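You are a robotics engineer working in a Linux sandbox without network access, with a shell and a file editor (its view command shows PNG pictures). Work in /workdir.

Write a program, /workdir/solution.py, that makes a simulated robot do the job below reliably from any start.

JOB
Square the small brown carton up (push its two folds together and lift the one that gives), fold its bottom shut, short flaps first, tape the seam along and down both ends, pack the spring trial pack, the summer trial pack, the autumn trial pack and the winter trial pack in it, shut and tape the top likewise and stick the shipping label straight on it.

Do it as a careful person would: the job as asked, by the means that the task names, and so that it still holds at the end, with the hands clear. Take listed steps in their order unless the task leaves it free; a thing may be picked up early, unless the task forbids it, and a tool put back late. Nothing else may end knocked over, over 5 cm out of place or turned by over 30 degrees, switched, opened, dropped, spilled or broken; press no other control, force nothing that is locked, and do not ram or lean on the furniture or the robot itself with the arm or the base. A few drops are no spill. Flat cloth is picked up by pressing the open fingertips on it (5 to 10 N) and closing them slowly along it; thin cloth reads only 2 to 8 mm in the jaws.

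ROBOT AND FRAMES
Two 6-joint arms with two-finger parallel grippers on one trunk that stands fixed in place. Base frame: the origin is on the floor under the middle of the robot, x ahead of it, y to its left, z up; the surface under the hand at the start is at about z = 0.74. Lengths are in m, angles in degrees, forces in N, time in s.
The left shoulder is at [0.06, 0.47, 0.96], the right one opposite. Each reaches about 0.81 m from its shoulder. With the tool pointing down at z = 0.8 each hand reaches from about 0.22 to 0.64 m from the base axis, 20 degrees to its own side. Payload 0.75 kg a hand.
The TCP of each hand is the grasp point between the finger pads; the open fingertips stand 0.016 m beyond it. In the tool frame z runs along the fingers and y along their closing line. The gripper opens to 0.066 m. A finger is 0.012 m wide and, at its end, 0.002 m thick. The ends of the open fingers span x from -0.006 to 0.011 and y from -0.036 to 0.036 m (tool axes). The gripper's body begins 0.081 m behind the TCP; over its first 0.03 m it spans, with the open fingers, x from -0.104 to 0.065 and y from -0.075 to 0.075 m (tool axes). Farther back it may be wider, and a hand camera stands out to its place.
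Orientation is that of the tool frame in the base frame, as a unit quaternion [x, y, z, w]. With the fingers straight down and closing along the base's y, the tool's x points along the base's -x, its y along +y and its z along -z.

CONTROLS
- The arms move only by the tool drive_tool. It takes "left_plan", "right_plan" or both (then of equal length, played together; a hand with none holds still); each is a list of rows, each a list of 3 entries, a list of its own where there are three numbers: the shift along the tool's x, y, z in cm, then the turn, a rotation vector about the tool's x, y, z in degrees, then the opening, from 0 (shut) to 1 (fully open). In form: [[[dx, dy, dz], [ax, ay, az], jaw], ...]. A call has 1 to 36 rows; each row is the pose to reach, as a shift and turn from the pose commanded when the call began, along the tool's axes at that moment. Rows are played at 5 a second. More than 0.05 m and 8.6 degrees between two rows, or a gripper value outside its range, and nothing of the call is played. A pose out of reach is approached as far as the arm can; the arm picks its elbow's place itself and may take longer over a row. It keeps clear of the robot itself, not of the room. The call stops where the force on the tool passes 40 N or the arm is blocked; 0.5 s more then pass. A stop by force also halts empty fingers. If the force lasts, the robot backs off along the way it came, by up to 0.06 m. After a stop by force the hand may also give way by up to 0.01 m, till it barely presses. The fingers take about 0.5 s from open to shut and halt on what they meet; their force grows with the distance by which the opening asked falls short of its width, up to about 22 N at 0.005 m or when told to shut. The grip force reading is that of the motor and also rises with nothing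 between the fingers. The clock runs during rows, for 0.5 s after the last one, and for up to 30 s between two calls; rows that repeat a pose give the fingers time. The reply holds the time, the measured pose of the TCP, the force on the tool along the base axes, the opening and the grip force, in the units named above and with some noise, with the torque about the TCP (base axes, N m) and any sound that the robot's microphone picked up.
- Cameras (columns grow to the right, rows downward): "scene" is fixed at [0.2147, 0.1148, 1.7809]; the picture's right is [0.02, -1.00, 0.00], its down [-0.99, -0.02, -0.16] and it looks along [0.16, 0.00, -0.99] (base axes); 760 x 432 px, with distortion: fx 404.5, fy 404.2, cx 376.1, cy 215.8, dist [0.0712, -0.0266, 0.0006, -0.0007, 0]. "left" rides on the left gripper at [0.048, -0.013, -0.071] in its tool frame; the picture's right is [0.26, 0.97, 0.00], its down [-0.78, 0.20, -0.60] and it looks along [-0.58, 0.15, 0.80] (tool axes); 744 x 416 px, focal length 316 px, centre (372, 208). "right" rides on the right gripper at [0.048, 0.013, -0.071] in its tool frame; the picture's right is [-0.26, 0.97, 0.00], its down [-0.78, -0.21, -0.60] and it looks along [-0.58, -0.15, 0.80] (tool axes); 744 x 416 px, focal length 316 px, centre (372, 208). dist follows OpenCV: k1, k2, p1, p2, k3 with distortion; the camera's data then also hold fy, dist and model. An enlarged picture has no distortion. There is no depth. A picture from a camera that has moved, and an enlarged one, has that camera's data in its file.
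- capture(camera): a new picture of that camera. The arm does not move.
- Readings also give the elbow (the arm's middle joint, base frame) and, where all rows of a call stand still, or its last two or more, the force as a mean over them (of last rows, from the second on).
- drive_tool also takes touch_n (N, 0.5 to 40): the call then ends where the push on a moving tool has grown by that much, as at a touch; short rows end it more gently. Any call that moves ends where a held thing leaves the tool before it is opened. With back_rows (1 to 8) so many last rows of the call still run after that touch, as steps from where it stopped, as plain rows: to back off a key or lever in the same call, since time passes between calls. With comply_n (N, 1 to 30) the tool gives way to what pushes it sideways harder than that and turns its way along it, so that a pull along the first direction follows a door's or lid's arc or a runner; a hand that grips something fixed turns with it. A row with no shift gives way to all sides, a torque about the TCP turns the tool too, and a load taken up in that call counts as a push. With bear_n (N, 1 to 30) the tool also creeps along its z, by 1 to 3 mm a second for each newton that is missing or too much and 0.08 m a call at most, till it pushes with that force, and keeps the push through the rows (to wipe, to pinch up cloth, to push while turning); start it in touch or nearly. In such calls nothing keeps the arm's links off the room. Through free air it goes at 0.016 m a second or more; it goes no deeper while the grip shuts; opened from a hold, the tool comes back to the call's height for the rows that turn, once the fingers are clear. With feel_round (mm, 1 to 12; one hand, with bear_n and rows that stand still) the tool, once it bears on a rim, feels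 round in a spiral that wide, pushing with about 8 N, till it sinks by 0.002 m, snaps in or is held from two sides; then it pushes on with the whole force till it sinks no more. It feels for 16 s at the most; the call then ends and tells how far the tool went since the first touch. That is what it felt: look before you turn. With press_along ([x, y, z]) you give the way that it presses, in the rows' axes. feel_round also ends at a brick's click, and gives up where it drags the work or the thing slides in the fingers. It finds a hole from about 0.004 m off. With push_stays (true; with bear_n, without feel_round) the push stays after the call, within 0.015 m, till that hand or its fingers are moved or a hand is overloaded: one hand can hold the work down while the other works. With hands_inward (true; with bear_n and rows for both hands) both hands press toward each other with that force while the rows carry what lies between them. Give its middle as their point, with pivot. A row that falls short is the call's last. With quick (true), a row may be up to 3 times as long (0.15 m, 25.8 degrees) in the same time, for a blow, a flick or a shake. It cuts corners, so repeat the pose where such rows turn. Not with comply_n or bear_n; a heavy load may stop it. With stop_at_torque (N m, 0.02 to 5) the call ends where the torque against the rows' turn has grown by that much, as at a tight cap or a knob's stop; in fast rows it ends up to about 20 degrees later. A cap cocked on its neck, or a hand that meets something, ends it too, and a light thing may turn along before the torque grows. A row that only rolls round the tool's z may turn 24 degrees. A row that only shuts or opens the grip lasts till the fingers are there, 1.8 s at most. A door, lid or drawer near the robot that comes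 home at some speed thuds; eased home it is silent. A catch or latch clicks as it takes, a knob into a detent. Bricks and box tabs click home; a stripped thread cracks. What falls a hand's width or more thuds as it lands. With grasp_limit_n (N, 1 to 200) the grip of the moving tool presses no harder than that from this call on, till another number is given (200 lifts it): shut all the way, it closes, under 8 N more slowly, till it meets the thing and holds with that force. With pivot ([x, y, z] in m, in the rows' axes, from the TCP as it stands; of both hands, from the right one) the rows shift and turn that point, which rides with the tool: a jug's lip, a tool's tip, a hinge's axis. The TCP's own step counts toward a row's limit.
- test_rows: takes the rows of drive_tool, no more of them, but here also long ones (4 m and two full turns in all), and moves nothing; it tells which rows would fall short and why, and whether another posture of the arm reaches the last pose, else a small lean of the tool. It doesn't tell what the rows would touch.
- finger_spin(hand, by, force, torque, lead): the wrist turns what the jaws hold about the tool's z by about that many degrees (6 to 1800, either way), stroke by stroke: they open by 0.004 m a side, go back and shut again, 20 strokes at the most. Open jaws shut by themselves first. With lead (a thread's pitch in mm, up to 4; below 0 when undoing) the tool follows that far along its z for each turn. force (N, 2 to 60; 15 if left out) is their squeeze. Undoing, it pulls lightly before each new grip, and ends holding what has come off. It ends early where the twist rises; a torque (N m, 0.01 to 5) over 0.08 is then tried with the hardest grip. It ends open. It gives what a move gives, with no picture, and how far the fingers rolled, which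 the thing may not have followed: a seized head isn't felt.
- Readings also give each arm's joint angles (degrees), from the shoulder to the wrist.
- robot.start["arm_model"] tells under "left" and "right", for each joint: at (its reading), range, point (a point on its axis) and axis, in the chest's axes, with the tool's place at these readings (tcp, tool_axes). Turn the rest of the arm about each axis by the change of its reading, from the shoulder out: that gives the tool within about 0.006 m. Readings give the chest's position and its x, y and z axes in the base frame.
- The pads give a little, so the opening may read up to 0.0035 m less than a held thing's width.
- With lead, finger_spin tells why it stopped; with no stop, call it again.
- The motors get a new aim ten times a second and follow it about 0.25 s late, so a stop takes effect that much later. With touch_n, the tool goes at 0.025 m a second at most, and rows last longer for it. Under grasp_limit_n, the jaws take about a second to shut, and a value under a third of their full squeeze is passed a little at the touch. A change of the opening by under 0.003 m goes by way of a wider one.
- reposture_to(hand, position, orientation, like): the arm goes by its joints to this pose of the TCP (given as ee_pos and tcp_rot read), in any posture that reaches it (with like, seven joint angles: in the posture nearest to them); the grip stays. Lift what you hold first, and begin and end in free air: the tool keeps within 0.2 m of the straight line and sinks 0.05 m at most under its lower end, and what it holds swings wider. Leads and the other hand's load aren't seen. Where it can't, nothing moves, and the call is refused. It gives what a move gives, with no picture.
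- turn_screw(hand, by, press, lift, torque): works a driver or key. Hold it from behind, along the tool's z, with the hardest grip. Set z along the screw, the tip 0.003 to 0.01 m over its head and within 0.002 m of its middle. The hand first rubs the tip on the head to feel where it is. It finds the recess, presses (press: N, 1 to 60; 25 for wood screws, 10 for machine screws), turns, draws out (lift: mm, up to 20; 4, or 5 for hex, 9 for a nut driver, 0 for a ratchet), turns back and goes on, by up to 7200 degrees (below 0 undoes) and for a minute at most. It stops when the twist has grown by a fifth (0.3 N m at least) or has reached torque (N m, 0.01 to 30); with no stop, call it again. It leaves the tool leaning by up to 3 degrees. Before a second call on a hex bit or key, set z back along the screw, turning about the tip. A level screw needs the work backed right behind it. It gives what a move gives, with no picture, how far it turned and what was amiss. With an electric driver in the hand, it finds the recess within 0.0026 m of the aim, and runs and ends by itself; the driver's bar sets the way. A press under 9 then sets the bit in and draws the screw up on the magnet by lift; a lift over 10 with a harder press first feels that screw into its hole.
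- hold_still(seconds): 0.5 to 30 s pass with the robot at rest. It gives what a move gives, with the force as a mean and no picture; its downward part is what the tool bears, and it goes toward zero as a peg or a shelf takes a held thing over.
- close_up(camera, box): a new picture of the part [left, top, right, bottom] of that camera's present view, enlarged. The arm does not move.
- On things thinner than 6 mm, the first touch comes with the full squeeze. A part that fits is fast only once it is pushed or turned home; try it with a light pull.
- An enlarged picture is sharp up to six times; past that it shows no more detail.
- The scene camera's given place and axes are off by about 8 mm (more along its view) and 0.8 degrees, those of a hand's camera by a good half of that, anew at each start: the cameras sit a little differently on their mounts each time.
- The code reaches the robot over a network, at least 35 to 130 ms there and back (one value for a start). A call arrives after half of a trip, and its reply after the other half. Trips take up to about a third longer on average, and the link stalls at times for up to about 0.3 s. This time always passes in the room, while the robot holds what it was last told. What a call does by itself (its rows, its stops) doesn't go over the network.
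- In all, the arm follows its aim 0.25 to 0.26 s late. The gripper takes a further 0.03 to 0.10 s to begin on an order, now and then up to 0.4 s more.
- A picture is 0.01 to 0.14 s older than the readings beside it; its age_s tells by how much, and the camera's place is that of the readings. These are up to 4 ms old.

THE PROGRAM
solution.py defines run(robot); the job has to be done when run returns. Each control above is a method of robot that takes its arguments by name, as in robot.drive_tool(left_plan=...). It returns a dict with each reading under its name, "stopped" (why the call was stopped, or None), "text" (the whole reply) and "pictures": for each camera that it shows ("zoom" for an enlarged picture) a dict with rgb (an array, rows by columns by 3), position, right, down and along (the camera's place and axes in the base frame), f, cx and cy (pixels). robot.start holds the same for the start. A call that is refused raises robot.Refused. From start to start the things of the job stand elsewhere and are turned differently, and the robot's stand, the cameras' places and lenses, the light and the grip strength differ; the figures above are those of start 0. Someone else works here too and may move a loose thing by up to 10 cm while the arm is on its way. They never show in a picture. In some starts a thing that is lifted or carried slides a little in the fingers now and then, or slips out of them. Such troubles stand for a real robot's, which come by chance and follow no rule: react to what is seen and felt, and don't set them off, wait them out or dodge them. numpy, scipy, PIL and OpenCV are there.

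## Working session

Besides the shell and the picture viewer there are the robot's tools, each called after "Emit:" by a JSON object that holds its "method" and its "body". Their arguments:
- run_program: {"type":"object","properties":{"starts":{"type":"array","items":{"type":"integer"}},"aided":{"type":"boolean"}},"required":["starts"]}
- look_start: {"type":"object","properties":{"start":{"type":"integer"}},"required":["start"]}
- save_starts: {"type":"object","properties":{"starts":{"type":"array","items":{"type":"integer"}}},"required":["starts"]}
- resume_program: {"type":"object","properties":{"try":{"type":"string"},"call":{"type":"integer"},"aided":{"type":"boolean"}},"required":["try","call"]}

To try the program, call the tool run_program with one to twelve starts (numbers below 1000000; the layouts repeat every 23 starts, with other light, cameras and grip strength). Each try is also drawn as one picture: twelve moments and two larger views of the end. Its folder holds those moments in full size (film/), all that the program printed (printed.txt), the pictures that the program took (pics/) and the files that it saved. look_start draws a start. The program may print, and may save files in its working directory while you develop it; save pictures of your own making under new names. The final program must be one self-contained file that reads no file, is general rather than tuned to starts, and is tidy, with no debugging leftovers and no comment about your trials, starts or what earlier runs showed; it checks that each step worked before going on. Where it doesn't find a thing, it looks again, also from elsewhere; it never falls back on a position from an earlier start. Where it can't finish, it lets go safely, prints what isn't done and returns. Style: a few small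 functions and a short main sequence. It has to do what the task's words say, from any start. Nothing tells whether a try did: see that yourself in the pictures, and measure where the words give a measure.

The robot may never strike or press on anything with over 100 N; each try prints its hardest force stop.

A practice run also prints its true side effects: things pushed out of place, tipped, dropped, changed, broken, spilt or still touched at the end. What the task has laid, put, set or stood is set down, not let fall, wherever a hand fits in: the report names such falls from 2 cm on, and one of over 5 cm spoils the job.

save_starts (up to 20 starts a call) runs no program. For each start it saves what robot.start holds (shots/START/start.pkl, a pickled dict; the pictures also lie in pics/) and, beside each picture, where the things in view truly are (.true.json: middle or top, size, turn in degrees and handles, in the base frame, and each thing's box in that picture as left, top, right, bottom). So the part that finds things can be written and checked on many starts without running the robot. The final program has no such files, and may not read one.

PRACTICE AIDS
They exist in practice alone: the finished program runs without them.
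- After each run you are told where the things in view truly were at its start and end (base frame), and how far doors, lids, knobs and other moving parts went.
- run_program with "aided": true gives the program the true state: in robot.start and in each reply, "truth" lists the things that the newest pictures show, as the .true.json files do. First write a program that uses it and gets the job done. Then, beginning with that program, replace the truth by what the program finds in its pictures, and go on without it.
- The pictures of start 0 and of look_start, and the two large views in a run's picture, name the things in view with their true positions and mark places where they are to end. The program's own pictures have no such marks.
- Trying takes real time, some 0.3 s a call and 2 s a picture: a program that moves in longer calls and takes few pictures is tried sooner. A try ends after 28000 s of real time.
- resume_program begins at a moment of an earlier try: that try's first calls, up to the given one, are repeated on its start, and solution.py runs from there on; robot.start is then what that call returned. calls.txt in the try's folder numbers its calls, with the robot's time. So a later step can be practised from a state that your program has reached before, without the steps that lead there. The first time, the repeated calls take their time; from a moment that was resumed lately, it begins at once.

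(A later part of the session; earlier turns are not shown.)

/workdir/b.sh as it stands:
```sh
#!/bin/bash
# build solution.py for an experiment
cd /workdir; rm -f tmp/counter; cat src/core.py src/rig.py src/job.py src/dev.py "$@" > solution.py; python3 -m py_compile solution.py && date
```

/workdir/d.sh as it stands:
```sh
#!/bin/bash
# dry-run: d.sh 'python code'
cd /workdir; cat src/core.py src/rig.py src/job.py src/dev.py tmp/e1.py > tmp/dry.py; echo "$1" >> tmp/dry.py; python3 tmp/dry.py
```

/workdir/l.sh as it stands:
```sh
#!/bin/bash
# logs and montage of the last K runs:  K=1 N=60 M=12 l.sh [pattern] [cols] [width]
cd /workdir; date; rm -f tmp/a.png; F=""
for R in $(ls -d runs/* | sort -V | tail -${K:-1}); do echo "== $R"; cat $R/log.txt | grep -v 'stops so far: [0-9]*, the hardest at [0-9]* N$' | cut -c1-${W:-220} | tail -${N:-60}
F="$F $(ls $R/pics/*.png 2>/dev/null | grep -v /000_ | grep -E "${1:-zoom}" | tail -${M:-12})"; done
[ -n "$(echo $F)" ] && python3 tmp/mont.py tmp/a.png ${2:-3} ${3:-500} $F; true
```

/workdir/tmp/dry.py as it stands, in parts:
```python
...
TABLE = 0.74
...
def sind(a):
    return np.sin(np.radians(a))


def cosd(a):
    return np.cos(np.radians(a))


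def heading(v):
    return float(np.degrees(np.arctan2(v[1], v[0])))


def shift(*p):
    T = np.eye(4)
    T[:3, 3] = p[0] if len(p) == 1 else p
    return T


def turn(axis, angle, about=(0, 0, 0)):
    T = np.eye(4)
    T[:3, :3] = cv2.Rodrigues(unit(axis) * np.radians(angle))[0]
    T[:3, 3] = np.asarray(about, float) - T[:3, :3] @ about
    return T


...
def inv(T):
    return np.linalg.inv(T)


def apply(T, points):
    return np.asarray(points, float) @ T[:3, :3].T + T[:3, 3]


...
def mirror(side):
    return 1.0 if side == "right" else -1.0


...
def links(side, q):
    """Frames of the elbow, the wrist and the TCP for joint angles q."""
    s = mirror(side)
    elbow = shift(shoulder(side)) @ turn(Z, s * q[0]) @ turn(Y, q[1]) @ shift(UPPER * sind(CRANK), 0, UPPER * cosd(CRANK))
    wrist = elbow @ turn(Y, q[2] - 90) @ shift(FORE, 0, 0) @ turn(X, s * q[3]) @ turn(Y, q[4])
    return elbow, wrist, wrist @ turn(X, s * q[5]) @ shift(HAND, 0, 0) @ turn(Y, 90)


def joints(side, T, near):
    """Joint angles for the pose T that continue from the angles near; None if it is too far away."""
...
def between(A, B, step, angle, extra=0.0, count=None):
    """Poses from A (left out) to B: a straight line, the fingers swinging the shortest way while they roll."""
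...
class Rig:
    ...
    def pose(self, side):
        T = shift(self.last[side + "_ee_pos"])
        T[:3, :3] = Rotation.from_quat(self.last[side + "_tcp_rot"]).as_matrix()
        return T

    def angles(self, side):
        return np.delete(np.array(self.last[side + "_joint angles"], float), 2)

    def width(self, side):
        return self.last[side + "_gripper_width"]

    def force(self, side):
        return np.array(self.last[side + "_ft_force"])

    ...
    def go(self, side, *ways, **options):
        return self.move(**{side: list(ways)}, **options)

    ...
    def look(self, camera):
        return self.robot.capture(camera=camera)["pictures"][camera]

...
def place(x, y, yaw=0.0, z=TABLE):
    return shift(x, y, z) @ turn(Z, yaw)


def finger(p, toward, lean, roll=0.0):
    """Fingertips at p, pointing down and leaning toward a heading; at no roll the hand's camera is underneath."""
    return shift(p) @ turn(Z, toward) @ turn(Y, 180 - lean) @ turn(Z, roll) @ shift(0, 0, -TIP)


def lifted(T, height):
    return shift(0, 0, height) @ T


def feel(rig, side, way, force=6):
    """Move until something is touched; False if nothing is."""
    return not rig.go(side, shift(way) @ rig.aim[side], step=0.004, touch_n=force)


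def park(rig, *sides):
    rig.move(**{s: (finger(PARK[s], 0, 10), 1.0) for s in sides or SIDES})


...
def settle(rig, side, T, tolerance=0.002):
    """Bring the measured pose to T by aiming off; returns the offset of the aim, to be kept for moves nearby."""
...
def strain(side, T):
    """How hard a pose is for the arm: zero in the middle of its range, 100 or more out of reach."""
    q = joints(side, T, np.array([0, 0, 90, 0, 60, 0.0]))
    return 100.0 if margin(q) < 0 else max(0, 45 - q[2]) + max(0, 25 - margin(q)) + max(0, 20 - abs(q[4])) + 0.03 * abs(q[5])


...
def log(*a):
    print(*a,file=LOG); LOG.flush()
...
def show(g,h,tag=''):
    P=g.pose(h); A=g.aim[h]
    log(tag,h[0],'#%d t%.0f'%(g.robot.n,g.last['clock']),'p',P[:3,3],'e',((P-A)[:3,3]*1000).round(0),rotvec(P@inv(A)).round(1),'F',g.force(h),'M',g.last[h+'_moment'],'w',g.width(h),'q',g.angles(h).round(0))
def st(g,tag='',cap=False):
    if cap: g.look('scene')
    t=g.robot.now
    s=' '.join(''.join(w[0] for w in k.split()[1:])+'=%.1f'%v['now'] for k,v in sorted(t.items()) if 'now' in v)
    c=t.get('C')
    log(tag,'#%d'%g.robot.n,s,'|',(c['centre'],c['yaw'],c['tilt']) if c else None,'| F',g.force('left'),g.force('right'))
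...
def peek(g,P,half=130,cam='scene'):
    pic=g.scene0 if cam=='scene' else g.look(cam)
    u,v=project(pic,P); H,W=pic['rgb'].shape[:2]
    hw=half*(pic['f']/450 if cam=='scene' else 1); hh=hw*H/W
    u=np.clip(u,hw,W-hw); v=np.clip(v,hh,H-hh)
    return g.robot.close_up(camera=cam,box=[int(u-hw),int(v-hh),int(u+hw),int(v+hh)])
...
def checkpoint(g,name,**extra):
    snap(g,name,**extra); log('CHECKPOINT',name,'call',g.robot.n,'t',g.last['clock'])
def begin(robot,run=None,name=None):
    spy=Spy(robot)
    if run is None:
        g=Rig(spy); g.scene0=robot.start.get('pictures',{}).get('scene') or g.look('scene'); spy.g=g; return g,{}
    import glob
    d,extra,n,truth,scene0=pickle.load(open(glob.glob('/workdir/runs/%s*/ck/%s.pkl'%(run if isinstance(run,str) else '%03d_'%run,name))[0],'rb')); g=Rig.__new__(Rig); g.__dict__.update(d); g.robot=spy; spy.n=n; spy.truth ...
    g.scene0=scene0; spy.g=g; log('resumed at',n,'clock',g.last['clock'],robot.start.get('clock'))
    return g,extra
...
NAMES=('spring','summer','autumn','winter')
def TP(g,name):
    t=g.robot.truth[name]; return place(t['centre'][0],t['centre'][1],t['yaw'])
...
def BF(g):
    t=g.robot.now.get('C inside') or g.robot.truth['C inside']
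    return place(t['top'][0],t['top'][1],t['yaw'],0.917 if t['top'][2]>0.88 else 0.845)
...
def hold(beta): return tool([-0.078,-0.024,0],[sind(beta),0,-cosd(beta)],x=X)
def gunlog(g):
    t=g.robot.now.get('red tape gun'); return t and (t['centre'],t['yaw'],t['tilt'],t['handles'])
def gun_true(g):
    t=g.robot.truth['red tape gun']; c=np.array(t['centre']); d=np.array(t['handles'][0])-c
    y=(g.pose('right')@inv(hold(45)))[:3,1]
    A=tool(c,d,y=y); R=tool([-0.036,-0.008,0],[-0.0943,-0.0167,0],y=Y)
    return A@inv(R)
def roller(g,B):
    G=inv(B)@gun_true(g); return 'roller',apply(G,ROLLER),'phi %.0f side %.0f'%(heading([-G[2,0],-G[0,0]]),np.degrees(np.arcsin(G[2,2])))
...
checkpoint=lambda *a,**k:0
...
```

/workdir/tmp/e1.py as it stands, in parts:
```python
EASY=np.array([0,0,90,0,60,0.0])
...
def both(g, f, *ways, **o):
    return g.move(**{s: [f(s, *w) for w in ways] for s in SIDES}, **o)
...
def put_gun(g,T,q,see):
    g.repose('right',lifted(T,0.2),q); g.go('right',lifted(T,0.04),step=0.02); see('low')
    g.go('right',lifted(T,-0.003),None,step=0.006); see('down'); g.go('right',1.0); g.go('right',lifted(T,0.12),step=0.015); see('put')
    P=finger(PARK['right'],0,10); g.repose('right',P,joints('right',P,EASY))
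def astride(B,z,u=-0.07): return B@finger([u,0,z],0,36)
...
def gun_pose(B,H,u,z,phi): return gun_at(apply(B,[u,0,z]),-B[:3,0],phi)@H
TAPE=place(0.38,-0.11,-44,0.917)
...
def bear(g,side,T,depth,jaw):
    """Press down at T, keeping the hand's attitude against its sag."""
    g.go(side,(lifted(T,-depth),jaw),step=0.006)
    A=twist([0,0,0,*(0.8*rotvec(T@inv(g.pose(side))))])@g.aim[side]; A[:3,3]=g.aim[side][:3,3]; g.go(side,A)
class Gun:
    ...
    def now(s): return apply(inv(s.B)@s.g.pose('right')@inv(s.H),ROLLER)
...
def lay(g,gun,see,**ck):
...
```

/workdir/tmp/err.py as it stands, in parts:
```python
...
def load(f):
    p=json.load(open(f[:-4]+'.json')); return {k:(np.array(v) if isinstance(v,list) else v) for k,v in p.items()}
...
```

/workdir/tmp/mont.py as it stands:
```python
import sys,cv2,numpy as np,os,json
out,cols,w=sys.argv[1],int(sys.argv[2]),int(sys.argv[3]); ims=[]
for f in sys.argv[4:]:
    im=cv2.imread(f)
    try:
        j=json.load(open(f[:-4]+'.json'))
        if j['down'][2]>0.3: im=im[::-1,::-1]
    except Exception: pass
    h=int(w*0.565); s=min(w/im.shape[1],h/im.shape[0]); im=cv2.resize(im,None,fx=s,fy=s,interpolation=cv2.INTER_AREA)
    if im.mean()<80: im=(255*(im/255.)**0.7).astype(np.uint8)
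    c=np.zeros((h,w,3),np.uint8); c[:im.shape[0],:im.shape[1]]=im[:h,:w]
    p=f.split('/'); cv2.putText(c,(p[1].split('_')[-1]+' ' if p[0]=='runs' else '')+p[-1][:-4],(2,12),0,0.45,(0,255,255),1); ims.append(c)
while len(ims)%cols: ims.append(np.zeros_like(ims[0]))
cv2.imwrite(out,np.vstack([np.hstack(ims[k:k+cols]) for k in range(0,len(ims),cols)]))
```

View /workdir/tmp/a.png

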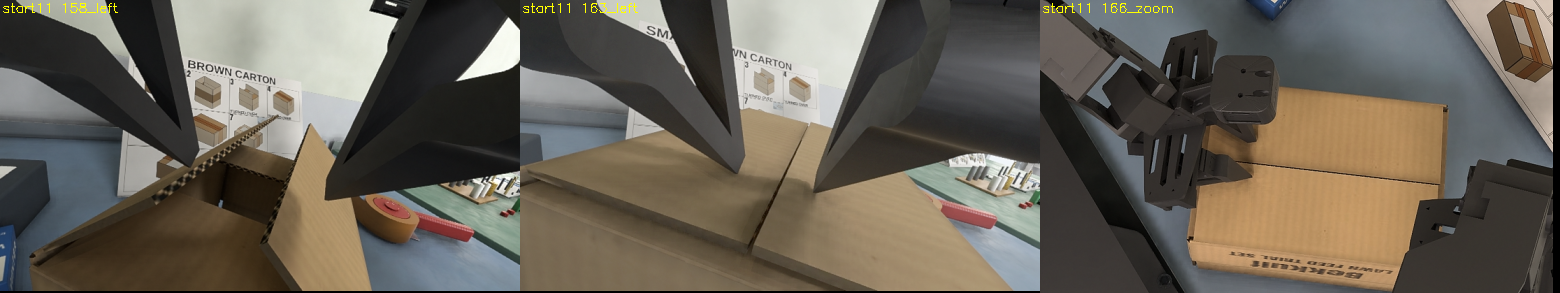

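```bash
cd /workdir; tail -34 runs/042*/calls.txt | cut -c1-200 | head -24; ls runs/042*/film; python3 - <<'E'
import pickle,glob
for n in range(113,122):
    d=pickle.load(open(f'runs/042_start11/ck/{n}.pkl','rb'))[0]['last']
    print(n,d['clock'],d['right_ee_pos'],d['right_gripper_width'],d['right_finger_force'],d['right_ft_force'],d['right_joint angles'], [l for l in d['text'].split('\n') if 'heard' in l])
E
python3 tmp/mont.py tmp/a.png 4 480 $(ls runs/042*/film/*.png | tail -12)
```

```text
99 165.7 s drive_tool
100 171.0 s drive_tool
101 174.2 s drive_tool
102 177.5 s drive_tool
103 177.6 s capture
104 182.4 s drive_tool
105 184.0 s drive_tool
106 188.4 s drive_tool
107 190.2 s drive_tool
108 191.8 s drive_tool
109 196.6 s drive_tool
110 196.7 s capture
111 197.5 s drive_tool
112 200.2 s reposture_to
113 201.0 s drive_tool
114 201.8 s drive_tool
115 203.4 s drive_tool
116 204.6 s drive_tool
117 206.3 s drive_tool
118 208.5 s drive_tool
119 211.0 s reposture_to
120 215.2 s drive_tool
121 216.0 s drive_tool
122 216.7 s drive_tool
00_166s.png
01_178s.png
02_178s.png
03_178s.png
04_188s.png
05_197s.png
06_197s.png
07_209s.png
08_221s.png
09_223s.png
10_223s.png
11_229s.png
113 201.0 [0.3814, -0.5331, 0.8213] 0.0661 0.1 [1.0, -0.2, 1.9] [-27.0, 8.4, 0.0, 149.2, 110.5, 28.6, 31.8] []
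114 201.8 [0.3813, -0.5324, 0.8186] 0.0661 0.0 [0.4, -0.2, 1.3] [-27.3, 9.4, 0.0, 149.2, 111.4, 29.7, 31.0] []
115 203.4 [0.3789, -0.5313, 0.7686] 0.0661 0.2 [-0.4, 1.8, 1.5] [-27.4, 22.5, 0.0, 148.6, 127.7, 35.7, 11.6] []
116 204.6 [0.3799, -0.5329, 0.7681] 0.0223 32.9 [0.1, -0.4, 0.9] [-27.4, 22.8, 0.0, 148.6, 128.8, 35.9, 10.8] []
117 206.3 [0.3762, -0.5309, 0.8194] 0.0218 33.2 [1.2, -1.8, -8.0] [-27.5, 8.3, 0.0, 149.2, 106.3, 28.6, 35.8] []
118 208.5 [0.3766, -0.5318, 0.9555] 0.0218 33.2 [1.1, 0.0, -7.4] [-27.5, -18.4, 0.0, 139.6, 47.5, 38.2, 103.6] []
119 211.0 [0.5038, -0.4068, 1.0642] 0.0 24.7 [-4.1, 0.3, -1.6] [8.3, 9.9, 0.0, 77.2, -0.3, 81.8, 48.2] []
120 215.2 [0.5038, -0.4055, 1.0647] 0.0 24.3 [-4.3, -0.8, -2.2] [8.4, 10.1, 0.0, 76.8, -0.3, 82.2, 48.2] []
121 216.0 [0.5039, -0.4055, 1.0647] 0.0 24.7 [-3.5, -0.5, -2.0] [8.4, 10.1, 0.0, 76.8, -0.3, 82.2, 48.2] []
```

View /workdir/tmp/a.png

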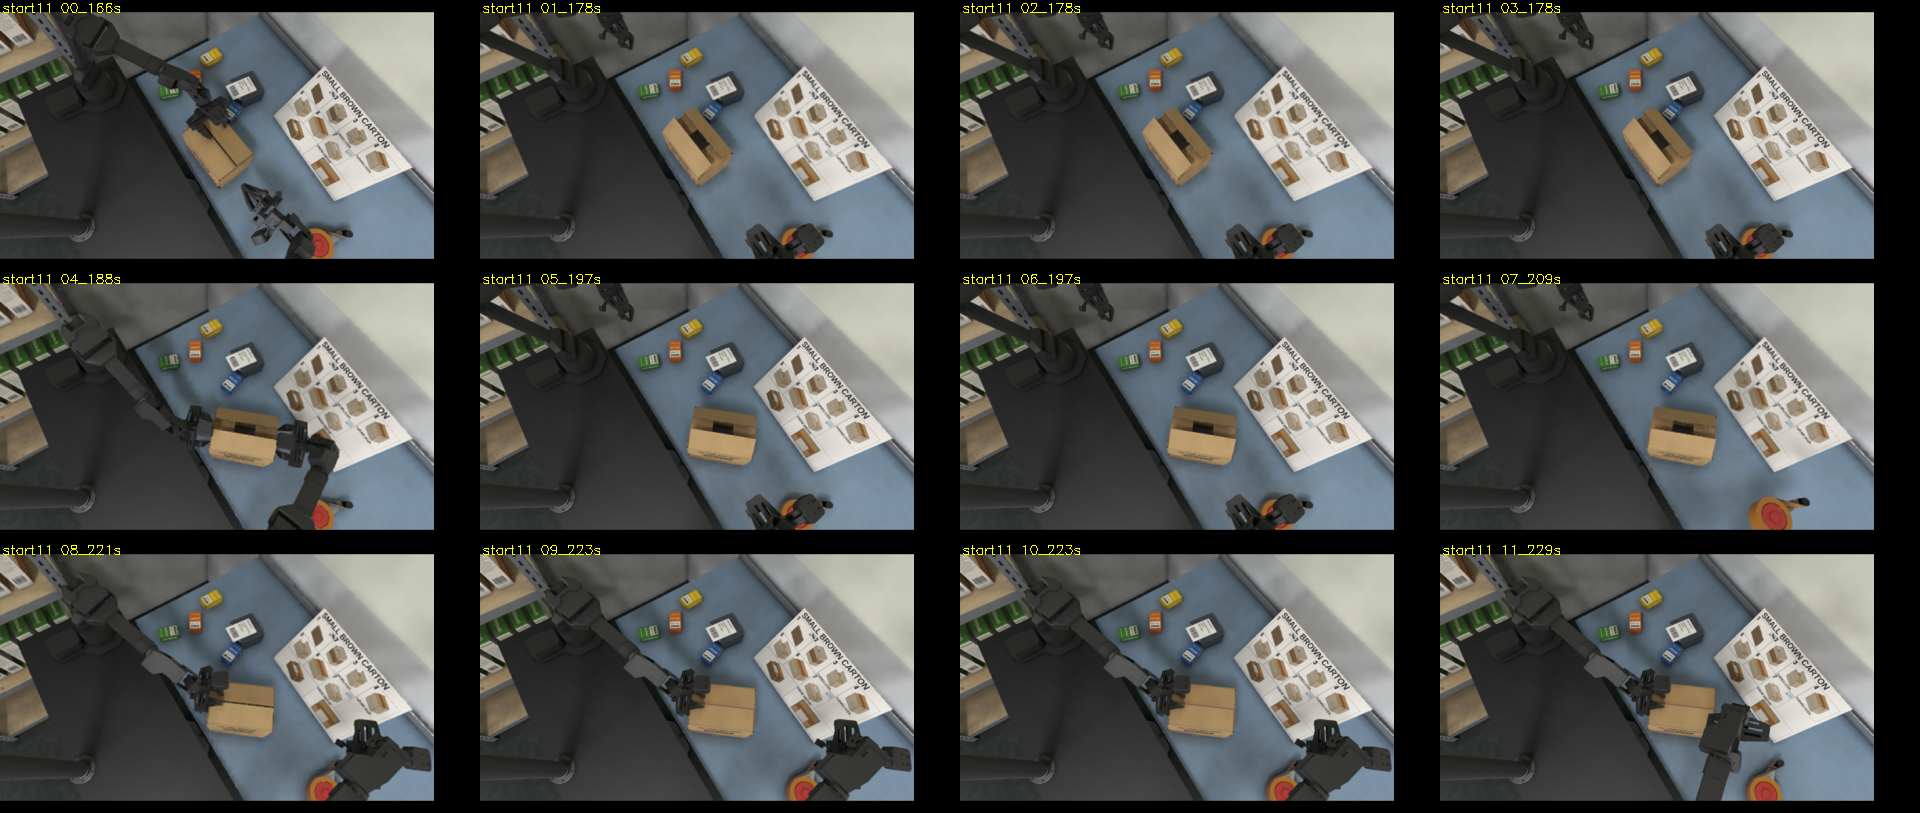

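```bash
cd /workdir; cat >> tmp/tape.py <<'E'
def glide(g,side,T,q,rate=8.0):
    """Go to the pose T, which has the joint angles q, turning all joints evenly."""
    p=joints(side,g.aim[side],g.angles(side)); n=int(np.ceil(np.abs(q-p).max()/rate))
    return g.go(side,*[links(side,p+(q-p)*k/n)[2] for k in range(1,n)],T,step=0.045,angle=8.3)
E
cat tmp/tape.py > tmp/e1.py; cat >> tmp/e1.py <<'E'
def run(robot):
    g,x=begin(robot,'042','118'); no=lambda *a:0
    T=lifted(g.aim['right'],-0.2); q=g.angles('right'); g.look('scene'); B=BF(g); log(gunlog(g))
    P=gun_pose(B,hold(45),0.16,0.04,10)
    if not glide(g,'right',P,joints('right',P,EASY),6): show(g,'right'); return
    show(g,'right')
    g.go('left',(astride(B,0.12),0.9),astride(B,0.06)); settle(g,'left',astride(B,0.06)); g.look('left'); D=g.aim['left']@inv(astride(B,0.06))
    g.go('left',D@astride(B,0.02),(D@astride(B,0.005),0.5),step=0.006); bear(g,'left',astride(B,0.003),0.024,0.5); g.look('left'); g.look('scene'); show(g,'left')
    checkpoint(g,'pressed',T=T,q=q)
    gun=Gun(g,BF(g),inv(gun_true(g))@g.pose('right'))
    def see(tag,pic=True):
        peek(g,[0.37,-0.11,0.9],120) if pic else g.look('scene')
        t=g.robot.now; log(tag,g.robot.n,[t.get('C %s flap'%k,{}).get('now') for k in ('front bottom','back bottom','front top')],(inv(gun.B)@BF(g))[:2,3],heading(BF(g)[:3,0]).__round__(),*roller(g,BF(g)),'read',gun.now().round(3),'off',gun.off.round(3),g.force('right'),g.force('left')[2])
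    try: lay(g,gun,see,T=T,q=q)
    except Failed as e: log('FAILED',e); see('failed'); return
    put_gun(g,T,q,lambda t:(g.look('scene'),log(t,gunlog(g)),show(g,'right')))
    see('done'); checkpoint(g,'done')
E
sed -i "s/g.repose('right',lifted(T,0.2),q); g.go('right',lifted(T,0.04)/glide(g,'right',lifted(T,0.2),joints('right',lifted(T,0.2),q),6); g.go('right',lifted(T,0.04)/" tmp/e1.py tmp/tape.py; ./b.sh tmp/e1.py
```

```text
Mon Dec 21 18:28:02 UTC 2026
```

Emit:
{"method": "resume_program", "body": {"try": "042_start11", "call": 118, "aided": true}}

```text
start 11: the program ran to its end; ended at 316 s after 70 calls; force stops 0; side effects: none; picture: runs/043_start11/film.png
truly, at the start (base frame, m): small brown carton middle [0.387, -0.12, 0.742], turned -88.0 degrees; spring trial pack middle [0.31, 0.357, 0.76], turned -109.0 degrees; small brown carton inside top [0.343, -0.122, 0.818], turned -88.0 degrees; summer trial pack middle [0.29, 0.193, 0.76], turned 73.0 degrees; autumn trial pack middle [0.442, 0.344, 0.76], turned 149.0 degrees; winter trial pack middle [0.438, 0.142, 0.76], turned 128.0 degrees; shipping label middle [0.575, 0.172, 0.815], turned -97.0 degrees; small brown carton left wall middle [0.386, -0.085, 0.748], turned to 2.0 degrees (shut 90.0, open 0.0); small brown carton left bottom flap middle [0.301, -0.088, 0.748], turned to 0.0 degrees (shut 90.0, open 0.0); small brown carton front bottom flap middle [0.298, -0.123, 0.742], turned to 0.0 degrees (shut 90.0, open 0.0); small brown carton left top flap middle [0.471, -0.083, 0.748], turned to 0.0 degrees (shut 90.0, open 0.0); small brown carton front top flap middle [0.476, -0.118, 0.742], turned to 0.0 degrees (shut 90.0, open 0.0); small brown carton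 back wall middle [0.392, -0.27, 0.751], turned to 178.0 degrees (shut 90.0, open 0.0); small brown carton back bottom flap middle [0.303, -0.273, 0.751], turned to 0.0 degrees (shut 90.0, open 0.0); small brown carton back top flap middle [0.48, -0.267, 0.751], turned to 0.0 degrees (shut 90.0, open 0.0); label feeder middle [0.601, 0.168, 0.777], turned -97.0 degrees
truly, at the end (base frame, m): small brown carton middle [0.321, -0.179, 0.866], turned -41.0 degrees; spring trial pack middle [0.31, 0.357, 0.76], turned -109.0 degrees; small brown carton inside top [0.371, -0.12, 0.911], turned -41.0 degrees; summer trial pack middle [0.571, 0.409, 0.76], turned 91.0 degrees; autumn trial pack middle [0.442, 0.344, 0.76], turned 149.0 degrees; winter trial pack middle [0.495, 0.117, 0.76], turned 107.0 degrees; shipping label middle [0.575, 0.172, 0.815], turned -97.0 degrees; small brown carton front bottom flap middle [0.346, -0.15, 0.917], turned to 89.8 degrees (shut 90.0, open 0.0); small brown carton right bottom flap middle [0.428, -0.169, 0.913], turned to 90.0 degrees (shut 90.0, open 0.0); small brown carton right wall middle [0.457, -0.194, 0.866], turned to 89.3 degrees (shut 90.0, open 0.0); red tape gun middle [0.419, -0.493, 0.769], turned 18.0 degrees; small brown carton back bottom flap middle [0.398, -0.092, 0.917], turned to 90.3 degrees (shut 90.0, open 0.0); small brown carton front top flap middle [0.322, -0.178, 0.778], turned to 1.4 degrees (shut 90.0, open 0.0); small brown carton left bottom flap middle [0.316, -0.073, 0.913], turned to 90.0 degrees (shut 90.0, open 0.0); small brown carton right top flap middle [0.456, -0.194, 0.782], turned to -0.0 degrees (shut 90.0, open 0.0); small brown carton left wall middle [0.287, -0.048, 0.866],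 turned to 89.3 degrees (shut 90.0, open 0.0)
truly, parts that move: small brown carton left wall turns from 90 (shut) to 0 (open) degrees: 2 at the start, 2 to 90.8 on the way, 89.3 at the end; small brown carton left bottom flap turns from 90 (shut) to 0 (open) degrees: 0 at the start, 0 to 90 on the way, 90 at the end; small brown carton front bottom flap turns from 90 (shut) to 0 (open) degrees: 0 at the start, 0 to 89.9 on the way, 89.8 at the end; small brown carton left top flap turns from 90 (shut) to 0 (open) degrees: 0 at the start, 0 to 0.3 on the way, 0.3 at the end; small brown carton front top flap turns from 90 (shut) to 0 (open) degrees: 0 at the start, 0 to 3.5 on the way, 1.4 at the end; small brown carton back wall turns from 90 (shut) to 0 (open) degrees: 178 at the start, 89.2 to 178 on the way, 90.7 at the end; small brown carton back bottom flap turns from 90 (shut) to 0 (open) degrees: 0 at the start, 0 to 90.3 on the way, 90.3 at the end; small brown carton back top flap turns from 90 (shut) to 0 (open) degrees: 0 at the start, -0.5 to 0.9 on the way, -0.4 at the end
```

```bash
cd /workdir; N=80 W=230 M=12 ./l.sh 'zoom|left' 3 520
```

```text
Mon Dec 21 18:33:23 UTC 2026
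== runs/043_start11
resumed at 118 clock 208.5 208.6
([0.406, -0.495, 0.942], 19.0, 13, [[0.325, -0.541, 0.962]])
 r #120 t216 p [ 0.5398 -0.2691  1.1168] e [ -1.   0. -15.] [-0.5  2.  -0.4] F [-6.1 -1.  -6.1] M [0.04, -0.04, -0.07] w 0.0219 q [ 11.  11.  76.  35.  64. -39.]
 l #128 t225 p [ 0.3162 -0.0732  0.936 ] e [ 3. -9. 27.] [-3.1 -3.6 -1.5] F [-0.5  3.2 15.2] M [0.01, -0.16, -0.13] w 0.0331 q [ 70.  31.  77. -26.  41.  42.]
CHECKPOINT pressed call 128 t 225.3
beside 132 [88.0, 90.3, 3.3] [0. 0.] -41 roller [ 0.1439 -0.0025 -0.0579] phi 21 side 2 read [ 0.145 -0.    -0.06 ] off [0.002 0.007 0.012] [-5.8 -0.5 -5.4] 15.9
wall 134 [88.0, 90.3, 3.3] [0. 0.] -41 roller [ 0.1248 -0.0065 -0.0771] phi 14 side 2 read [ 0.113 -0.005 -0.07 ] off [0.002 0.007 0.012] [ 9.6 -1.9 -2.5] 15.6
  #135 drive_tool:  | heard: rip
up 137 [88.0, 90.3, 3.3] [0. 0.] -41 roller [ 0.1249 -0.0009 -0.0194] phi 13 side 2 read [ 0.11   0.001 -0.011] off [0.002 0.012 0.025] [ 1.1 -2.9 -7. ] 15.9
climb 139 [88.0, 90.3, 3.3] [0. 0.] -41 roller [ 0.126   0.0017 -0.009 ] phi 13 side 2 read [ 0.11   0.002 -0.001] off [0.002 0.012 0.025] [ 0.5 -2.3 -6.9] 16.8
climb 141 [88.0, 90.3, 3.3] [0. 0.] -41 roller [ 0.125   0.0009 -0.0004] phi 13 side 2 read [0.108 0.003 0.009] off [0.002 0.012 0.025] [-0.1 -2.7 -4.8] 15.7
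  #142 drive_tool:  | heard: rip
climb 143 [88.0, 90.3, 3.3] [0. 0.] -41 roller [0.1176 0.0032 0.0089] phi 14 side 2 read [0.101 0.005 0.019] off [0.002 0.012 0.025] [-1.  -1.7 -6.4] 15.4
top 145 [88.0, 90.3, 3.3] [0. 0.] -41 roller [0.1192 0.005  0.006 ] phi 6 side 1 read [0.108 0.01  0.01 ] off [0.002 0.012 0.025] [ 6.5 -1.5  6.8] 15.8
  #146 drive_tool:  | heard: rip
half 148 [89.7, 90.3, 3.2] [0. 0.] -41 roller [0.0212 0.0018 0.0135] phi -9 side 0 read [0.012 0.003 0.012] off [0.001 0.002 0.025] [4.1 3.4 5.6] 15.9
CHECKPOINT half call 148 t 246.3
left off 150 [89.7, 90.3, 1.5] [0.0002 0.0028] -41 roller [ 0.0211 -0.0009  0.0135] phi -9 side 0 read [0.012 0.003 0.012] off [0.001 0.002 0.025] [2.7 2.6 5.4] -3.6
aside 157 [89.9, 90.2, None] [0.0002 0.0028] -41 roller [ 0.0214 -0.0036  0.0124] phi -9 side 1 read [0.012 0.002 0.012] off [0.001 0.002 0.025] [3.4 2.5 3.4] 20.1
 l #157 t257 p [ 0.3879 -0.0607  0.9352] e [  6. -12.  42.] [-4.4 -2.7  0.3] F [-0.4  0.2 20.1] M [-0.07, 0.03, -0.1] w 0.0 q [ 46.  40.  68.  58.  54. -90.]
  #158 drive_tool:  | heard: rip, rip, rip
end 160 [89.9, 90.2, None] [0.0002 0.0028] -41 roller [-0.0897 -0.0012  0.0129] phi -18 side 0 read [-0.104 -0.001  0.008] off [-0.002  0.005  0.025] [-1.4 -5.4 -2.4] 21.6
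CHECKPOINT end call 160 t 262.9
corner 164 [89.9, 90.3, None] [0.0002 0.0028] -41 roller [-0.1367 -0.0011  0.0259] phi -62 side 1 read [-0.143  0.     0.013] off [0.001 0.005 0.018] [ 0.   4.1 -2.5] 21.6
  #166 drive_tool:  | heard: rip
far wall 167 [89.8, 90.3, None] [0.0002 0.0028] -41 roller [-0.1251 -0.0027 -0.0219] phi -54 side -0 read [-0.117 -0.004 -0.02 ] off [0.001 0.005 0.018] [-7.3 11.3 -4.4] 22.2
  #168 drive_tool:  | heard: rip
down 169 [89.8, 90.3, None] [0.0002 0.0028] -41 roller [-0.1241  0.0019 -0.0558] phi -53 side -2 read [-0.117 -0.003 -0.056] off [0.001 0.005 0.018] [-6.2  4.5 -1.4] 21.1
  #171 drive_tool:  | heard: snap
away 172 [89.8, 90.3, None] [0.0002 0.0028] -41 roller [-0.1698  0.0024  0.0613] phi -42 side 1 read [-0.162  0.003  0.064] off [0.001 0.005 0.018] [-0.5  1.1 -4.8] 21.3
taped 177 [89.8, 90.3, None] [0.0002 0.0028] -41 roller [ 0.1686 -0.002   0.1048] phi 3 side 2 read [0.174 0.    0.104] off [0.001 0.005 0.018] [-4.9 -1.9 -9.4] 1.0
CHECKPOINT taped call 177 t 295.5
low ([0.415, -0.494, 0.799], 18.0, 12, [[0.334, -0.538, 0.818]])
 r #181 t308 p [ 0.3779 -0.5314  0.8047] e [-4.  1. -4.] [-0.6  1.2  0.5] F [-0.3 -0.5 -2. ] M [-0.26, 0.31, 0.01] w 0.0215 q [-27.  12. 149. 115.  30.  26.]
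down ([0.419, -0.493, 0.769], 18.0, 0, [[0.335, -0.538, 0.769]])
 r #183 t310 p [ 0.3803 -0.5302  0.7677] e [-2.  2.  2.] [-0.2 -0.3  0.3] F [-8.6  0.5 18.5] M [-0.14, 0.09, 0.09] w 0.0215 q [-27.  23. 149. 130.  37.   9.]
put ([0.419, -0.493, 0.769], 18.0, 0, [[0.335, -0.538, 0.769]])
 r #186 t314 p [ 0.378  -0.5301  0.8792] e [ -4.   2. -10.] [0.5 1.5 0. ] F [-0.1  0.3 -3.1] M [-0.08, -0.01, -0.14] w 0.0659 q [-27.  -6. 147.  77.  28.  70.]
done 188 [89.8, 90.3, 1.4] [0.0002 0.0028] -41 roller [ 0.2564 -0.1008 -0.1483] phi -90 side -90 read [ 0.034 -0.292 -0.017] off [0.001 0.005 0.018] [ 1.  -0.2 -3.2] 0.3
CHECKPOINT done call 188 t 316.3
```

View /workdir/tmp/a.png

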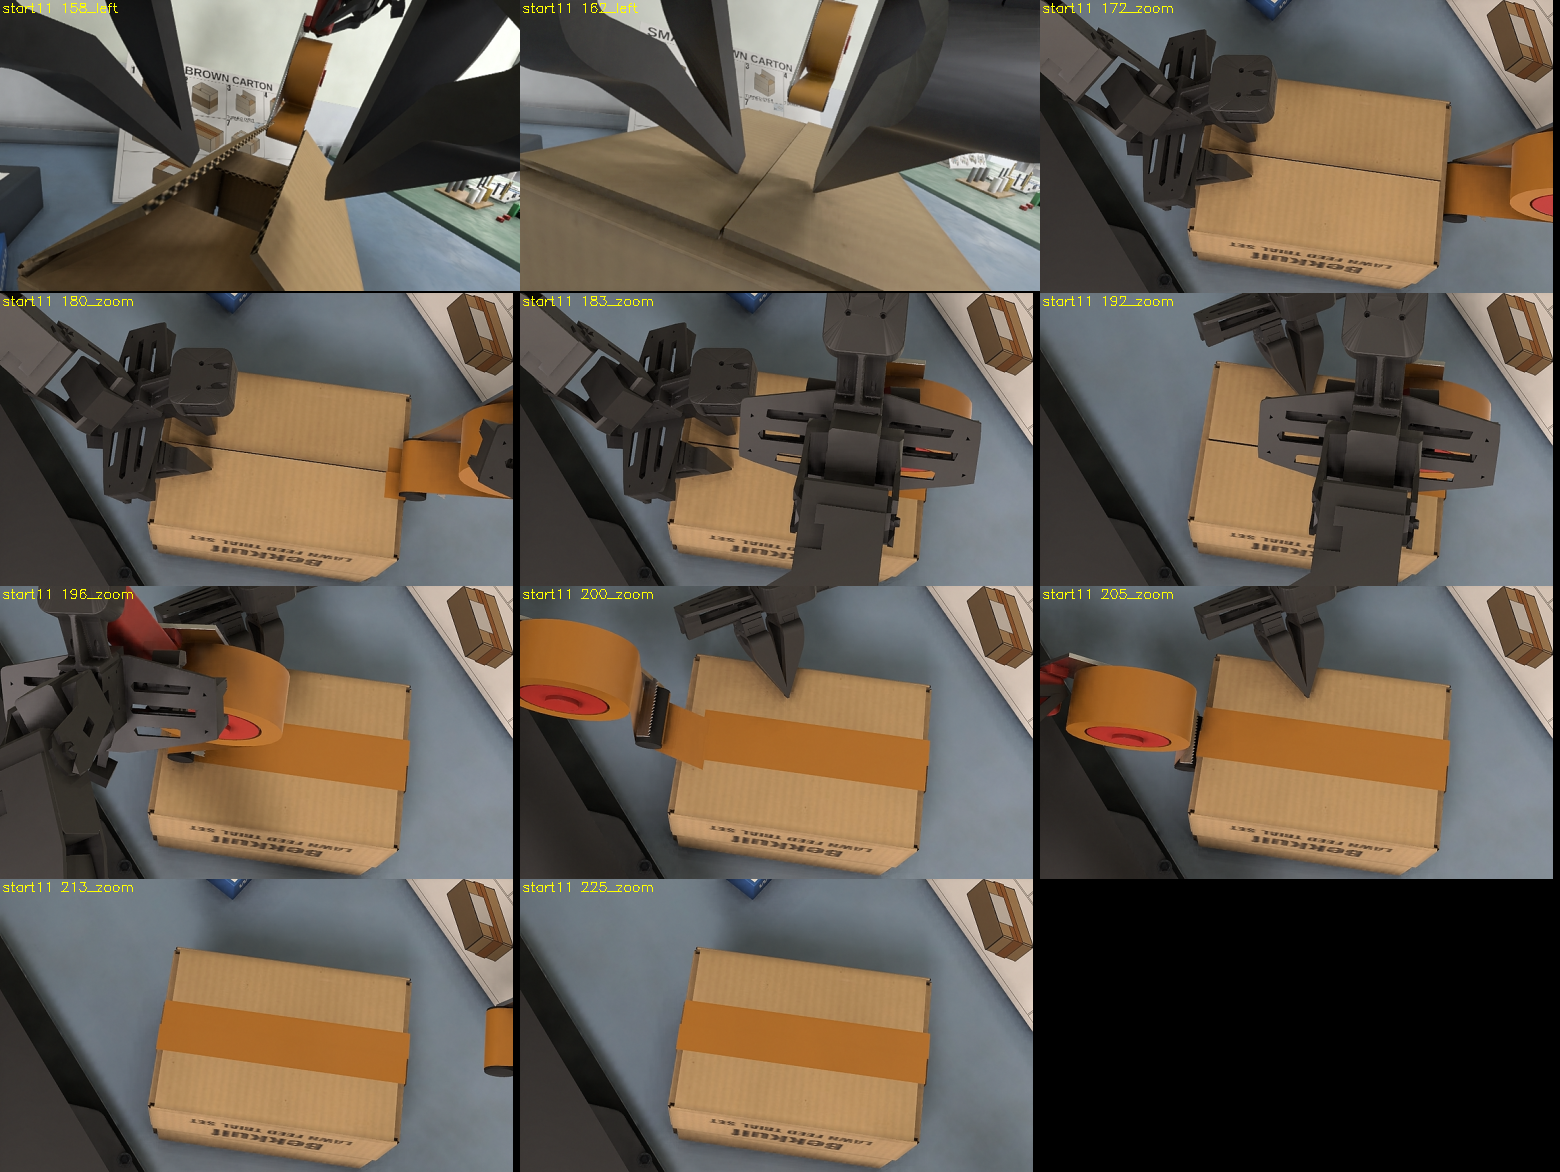

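```bash
cd /workdir
cat > tmp/pack.py <<'E'
def flip(g,B,goal,see):
    M,N=B@shift(0,0,-0.058),lifted(goal,TABLE+0.061-goal[2,3])
    def f(s,T,t,inset=0.013,up=0): return lifted(T@turn(X,-t)@finger([mirror(s)*(0.1135-inset),0,0],90+90*mirror(s),np.interp(t,[0,90,180],[38,90,135])),up),1.0
    both(g,f,(M,0,-0.03,0.12),(M,0,-0.025)); both(g,f,(M,0,0.013),step=0.008); see('pinched')
    U=lifted(N,0.125)
    both(g,f,(M,0,0.013,0.03),*[(T,0) for T in between(lifted(M,0.03),U,1,10)],step=0.015,angle=5); see('lifted')
    both(g,f,*[(U,t) for t in range(10,91,10)],angle=6); see('90')
    both(g,f,*[(U,t) for t in range(100,181,10)],angle=6); see('180')
    both(g,f,(N,180,0.013,0.02),step=0.015); both(g,f,(N,180,0.013,-0.002),step=0.006); see('down')
    both(g,f,(N,180,0),(N,180,-0.03),step=0.008); both(g,f,(N,180,-0.05,0.16))
def spread(g,B,see):
    def short(s,a,up=0): m=mirror(s); return B@finger([m*(0.105+0.05*sind(a)),0,-0.004+0.05*cosd(a)+up],90+90*m,8,90*m),0.0
    def long(s,a,up=0): m=mirror(s); return B@finger([m*0.015,m*(0.068+0.05*sind(a)),0.05*cosd(a)+up],90+90*m,25,90*m),0.0
    both(g,long,(-35,0.08),(-35,0.01)); see('in')
    both(g,long,(0,),(25,),(45,),(65,),step=0.008); see('long')
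    both(g,long,(30,),(0,0.04),step=0.015)
    both(g,short,(-35,0.06),(-35,0.01)); both(g,short,(0,),(25,),(45,),(62,),step=0.008); see('short')
    both(g,short,(30,),(10,0.08),step=0.015)
SLOTS=[(0.052,-0.022,(15,20,25,30,35)),(-0.047,0.022,(-10,-5,0,5,10,15))]
def best_grip(P,slot):
    u,off,leans=slot
    grips=[(turn(Z,way),shift(off,0,0.036)@turn(Y,180-lean)) for way in (90,-90) for lean in leans]
    return min(grips,key=lambda k:strain('left',P@k[0]@k[1])+strain('left',lifted(P@k[0]@k[1],0.08)))
def pack(g,B,see):
    for k,n in enumerate(NAMES):
        g.look('scene'); P=TP(g,n+' trial pack'); slot=SLOTS[k%2]; W,grip=best_grip(P,slot); T=P@W@grip; log(n,strain('left',T),heading(grip[[2,0],2]*[-1,1]))
        g.go('left',(lifted(T,0.16),1.0),lifted(T,0.04)); settle(g,'left',lifted(T,0.04)); g.look('left')
        g.go('left',lifted(g.aim['left'],-0.04),step=0.012); g.go('left',0.0); log('width',g.width('left'))
        B=BF(g); S=B@shift(slot[0],0,-0.098+0.04*(k//2))@grip
        g.go('left',lifted(T,0.2),lifted(S,0.185-0.04*(k//2)),lifted(S,0.11-0.04*(k//2))); settle(g,'left',lifted(S,0.11-0.04*(k//2))); g.look('left'); show(g,'left')
        g.go('left',lifted(g.aim['left'],-0.10+0.04*(k//2)),step=0.012); show(g,'left')
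        feel(g,'left',-0.025*Z,5); show(g,'left'); see('set '+n)
        g.go('left',1.0); g.go('left',lifted(g.aim['left'],0.19),step=0.02); g.look('scene'); log([(m,apply(inv(BF(g)),t['centre']).round(3),t['tilt']) for m,t in g.robot.now.items() if 'pack' in m and t['centre'][1]<0.11])
E
cat tmp/tape.py tmp/pack.py > tmp/e1.py; cat >> tmp/e1.py <<'E'
UP=place(0.35,0.0,-90,0.845)
def run(robot):
    g,x=begin(robot,'043','done'); g.look('scene')
    def see(tag): peek(g,[0.36,-0.02,0.85],130); st(g,tag)
    flip(g,BF(g),UP,see); park(g); g.look('left'); g.look('right'); see('upright'); checkpoint(g,'upright')
    spread(g,BF(g),see); park(g); see('spread'); checkpoint(g,'spread')
    pack(g,BF(g),see); park(g); see('packed'); checkpoint(g,'packed')
E
./d.sh "
g=dry(); flip(g,place(0.371,-0.12,-41,0.917),UP,print); park(g); spread(g,UP,print)"; ./b.sh tmp/e1.py
```

```text
  dry t6  l m45 f5 e92 [ 76.  25. 101. -46.  29.  70.] r m16 f7 e46 [  18.   47.   62.   32.   93. -125.]
  dry t7  l m40 f2 e92 [ 73.  30.  92. -40.  30.  62.] r m24 f2 e63 [  22.   43.   69.   33.   88. -124.]
pinched
  dry t11  l m41 f14 e90 [ 39.  10. 109.  44.  43. -79.] r m28 f5 e67 [ 39.  10. 109.  44.  43. -79.]
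lifted
  dry t15  l m40 f6 e99 [ 28.  29. 125. 115.  78. -66.] r m40 f6 e99 [ 28.  29. 125. 115.  78. -66.]
90
  dry t20  l m43 f15 e99 [ 37.  10. 113.  58.  42.  87.] r m43 f15 e99 [ 37.  10. 113.  58.  42.  87.]
180
  dry t21  l m46 f4 e99 [ 37.  24. 118.  80.  35.  59.] r m46 f4 e99 [ 37.  24. 118.  80.  35.  59.]
  dry t23  l m42 f2 e99 [ 37.  28. 118.  85.  35.  53.] r m42 f2 e99 [ 37.  28. 118.  85.  35.  53.]
down
  dry t24  l m43 f1 e99 [ 31.  25. 123.  84.  38.  48.] r m43 f1 e99 [ 31.  25. 123.  84.  38.  48.]
  dry t26  l m50 f7 e99 [ 28.   1. 118.  54.  51.  86.] r m50 f7 e99 [ 28.   1. 118.  54.  51.  86.]
  dry t30  l m44 f7 e99 [ 19. -27. 116.  -3.  82.  19.] r m44 f7 e99 [ 19. -27. 116.  -3.  82.  19.]
  dry t34  l m45 f5 e85 [55. 22. 92. 19. 46. 44.] r m39 f6 e69 [48. 31. 77. 20. 54. 38.]
in
  dry t37  l m49 f1 e93 [ 64.  19. 104.  18.  36.  51.] r m26 f2 e60 [42. 44. 60. 21. 61. 34.]
long
  dry t38  l m52 f2 e93 [59. 17. 93. 17. 50. 50.] r m27 f2 e61 [45. 33. 66. 19. 64. 39.]
  dry t40  l m45 f8 e78 [51. 25. 84.  6. 64. 49.] r m41 f5 e71 [51. 25. 84.  6. 64. 49.]
  dry t43  l m46 f2 e86 [ 45.  18. 102.   7.  55.  41.] r m46 f2 e86 [ 45.  18. 102.   7.  55.  41.]
short
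  dry t45  l m51 f3 e83 [48. 16. 83.  5. 75. 47.] r m51 f3 e83 [48. 16. 83.  5. 75. 47.]
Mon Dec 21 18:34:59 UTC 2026
```

Emit:
{"method": "resume_program", "body": {"try": "043_start11", "call": 188, "aided": true}}

```text
start 11: the program ran to its end; ended at 468 s after 109 calls; force stops 7, the hardest at 55 N; side effects: none; picture: runs/044_start11/film.png
truly, at the start (base frame, m): small brown carton middle [0.387, -0.12, 0.742], turned -88.0 degrees; spring trial pack middle [0.31, 0.357, 0.76], turned -109.0 degrees; small brown carton inside top [0.343, -0.122, 0.818], turned -88.0 degrees; summer trial pack middle [0.29, 0.193, 0.76], turned 73.0 degrees; autumn trial pack middle [0.442, 0.344, 0.76], turned 149.0 degrees; winter trial pack middle [0.438, 0.142, 0.76], turned 128.0 degrees; shipping label middle [0.575, 0.172, 0.815], turned -97.0 degrees; small brown carton left wall middle [0.386, -0.085, 0.748], turned to 2.0 degrees (shut 90.0, open 0.0); small brown carton left bottom flap middle [0.301, -0.088, 0.748], turned to 0.0 degrees (shut 90.0, open 0.0); small brown carton front bottom flap middle [0.298, -0.123, 0.742], turned to 0.0 degrees (shut 90.0, open 0.0); small brown carton left top flap middle [0.471, -0.083, 0.748], turned to 0.0 degrees (shut 90.0, open 0.0); small brown carton front top flap middle [0.476, -0.118, 0.742], turned to 0.0 degrees (shut 90.0, open 0.0); small brown carton back wall middle [0.392, -0.27, 0.751], turned to 178.0 degrees (shut 90.0, open 0.0); small brown carton back bottom flap middle [0.303, -0.273, 0.751], turned to 0.0 degrees (shut 90.0, open 0.0); small brown carton back top flap middle [0.48, -0.267, 0.751], turned to 0.0 degrees (shut 90.0, open 0.0); label feeder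 middle [0.601, 0.168, 0.777], turned -97.0 degrees
truly, at the end (base frame, m): small brown carton middle [0.256, 0.074, 0.866], turned -74.0 degrees; spring trial pack middle [0.341, 0.085, 0.964], turned -162.0 degrees; small brown carton inside top [0.33, 0.095, 0.911], turned -74.0 degrees; summer trial pack middle [0.569, 0.393, 0.76], turned 85.0 degrees; autumn trial pack middle [0.452, 0.339, 0.766], turned -74.0 degrees; winter trial pack middle [0.498, 0.128, 0.76], turned 114.0 degrees; shipping label middle [0.579, 0.167, 0.815], turned -95.0 degrees; small brown carton left bottom flap middle [0.309, 0.165, 0.913], turned to 89.8 degrees (shut 90.0, open 0.0); small brown carton left wall middle [0.299, 0.202, 0.866], turned to 89.1 degrees (shut 90.0, open 0.0); small brown carton back bottom flap middle [0.367, 0.104, 0.917], turned to 90.1 degrees (shut 90.0, open 0.0); red tape gun middle [0.419, -0.493, 0.769], turned 18.0 degrees; small brown carton front bottom flap middle [0.293, 0.084, 0.917], turned to 89.8 degrees (shut 90.0, open 0.0); small brown carton back wall middle [0.404, 0.114, 0.866], turned to 90.9 degrees (shut 90.0, open 0.0); small brown carton right bottom flap middle [0.351, 0.023, 0.913], turned to 89.8 degrees (shut 90.0, open 0.0); small brown carton front top flap middle [0.257, 0.074, 0.778], turned to 1.8 degrees (shut 90.0, open 0.0); small brown carton right wall middle [0.361, -0.014, 0.866], turned to 89.1 degrees (shut 90.0, open 0.0)
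truly, parts that move: small brown carton left wall turns from 90 (shut) to 0 (open) degrees: 2 at the start, 2 to 89.9 on the way, 89.1 at the end; small brown carton left bottom flap turns from 90 (shut) to 0 (open) degrees: 0 at the start, 0 to 90 on the way, 89.8 at the end; small brown carton front bottom flap turns from 90 (shut) to 0 (open) degrees: 0 at the start, 0 to 89.8 on the way, 89.8 at the end; small brown carton left top flap turns from 90 (shut) to 0 (open) degrees: 0 at the start, -1.3 to 0.3 on the way, -1.3 at the end; small brown carton front top flap turns from 90 (shut) to 0 (open) degrees: 0 at the start, -3.5 to 14.8 on the way, 1.8 at the end; small brown carton back wall turns from 90 (shut) to 0 (open) degrees: 178 at the start, 90.8 to 178 on the way, 90.9 at the end; small brown carton back bottom flap turns from 90 (shut) to 0 (open) degrees: 0 at the start, 0 to 90.3 on the way, 90.1 at the end; small brown carton back top flap turns from 90 (shut) to 0 (open) degrees: 0 at the start, -1.3 to 0.8 on the way, -1.3 at the end
```

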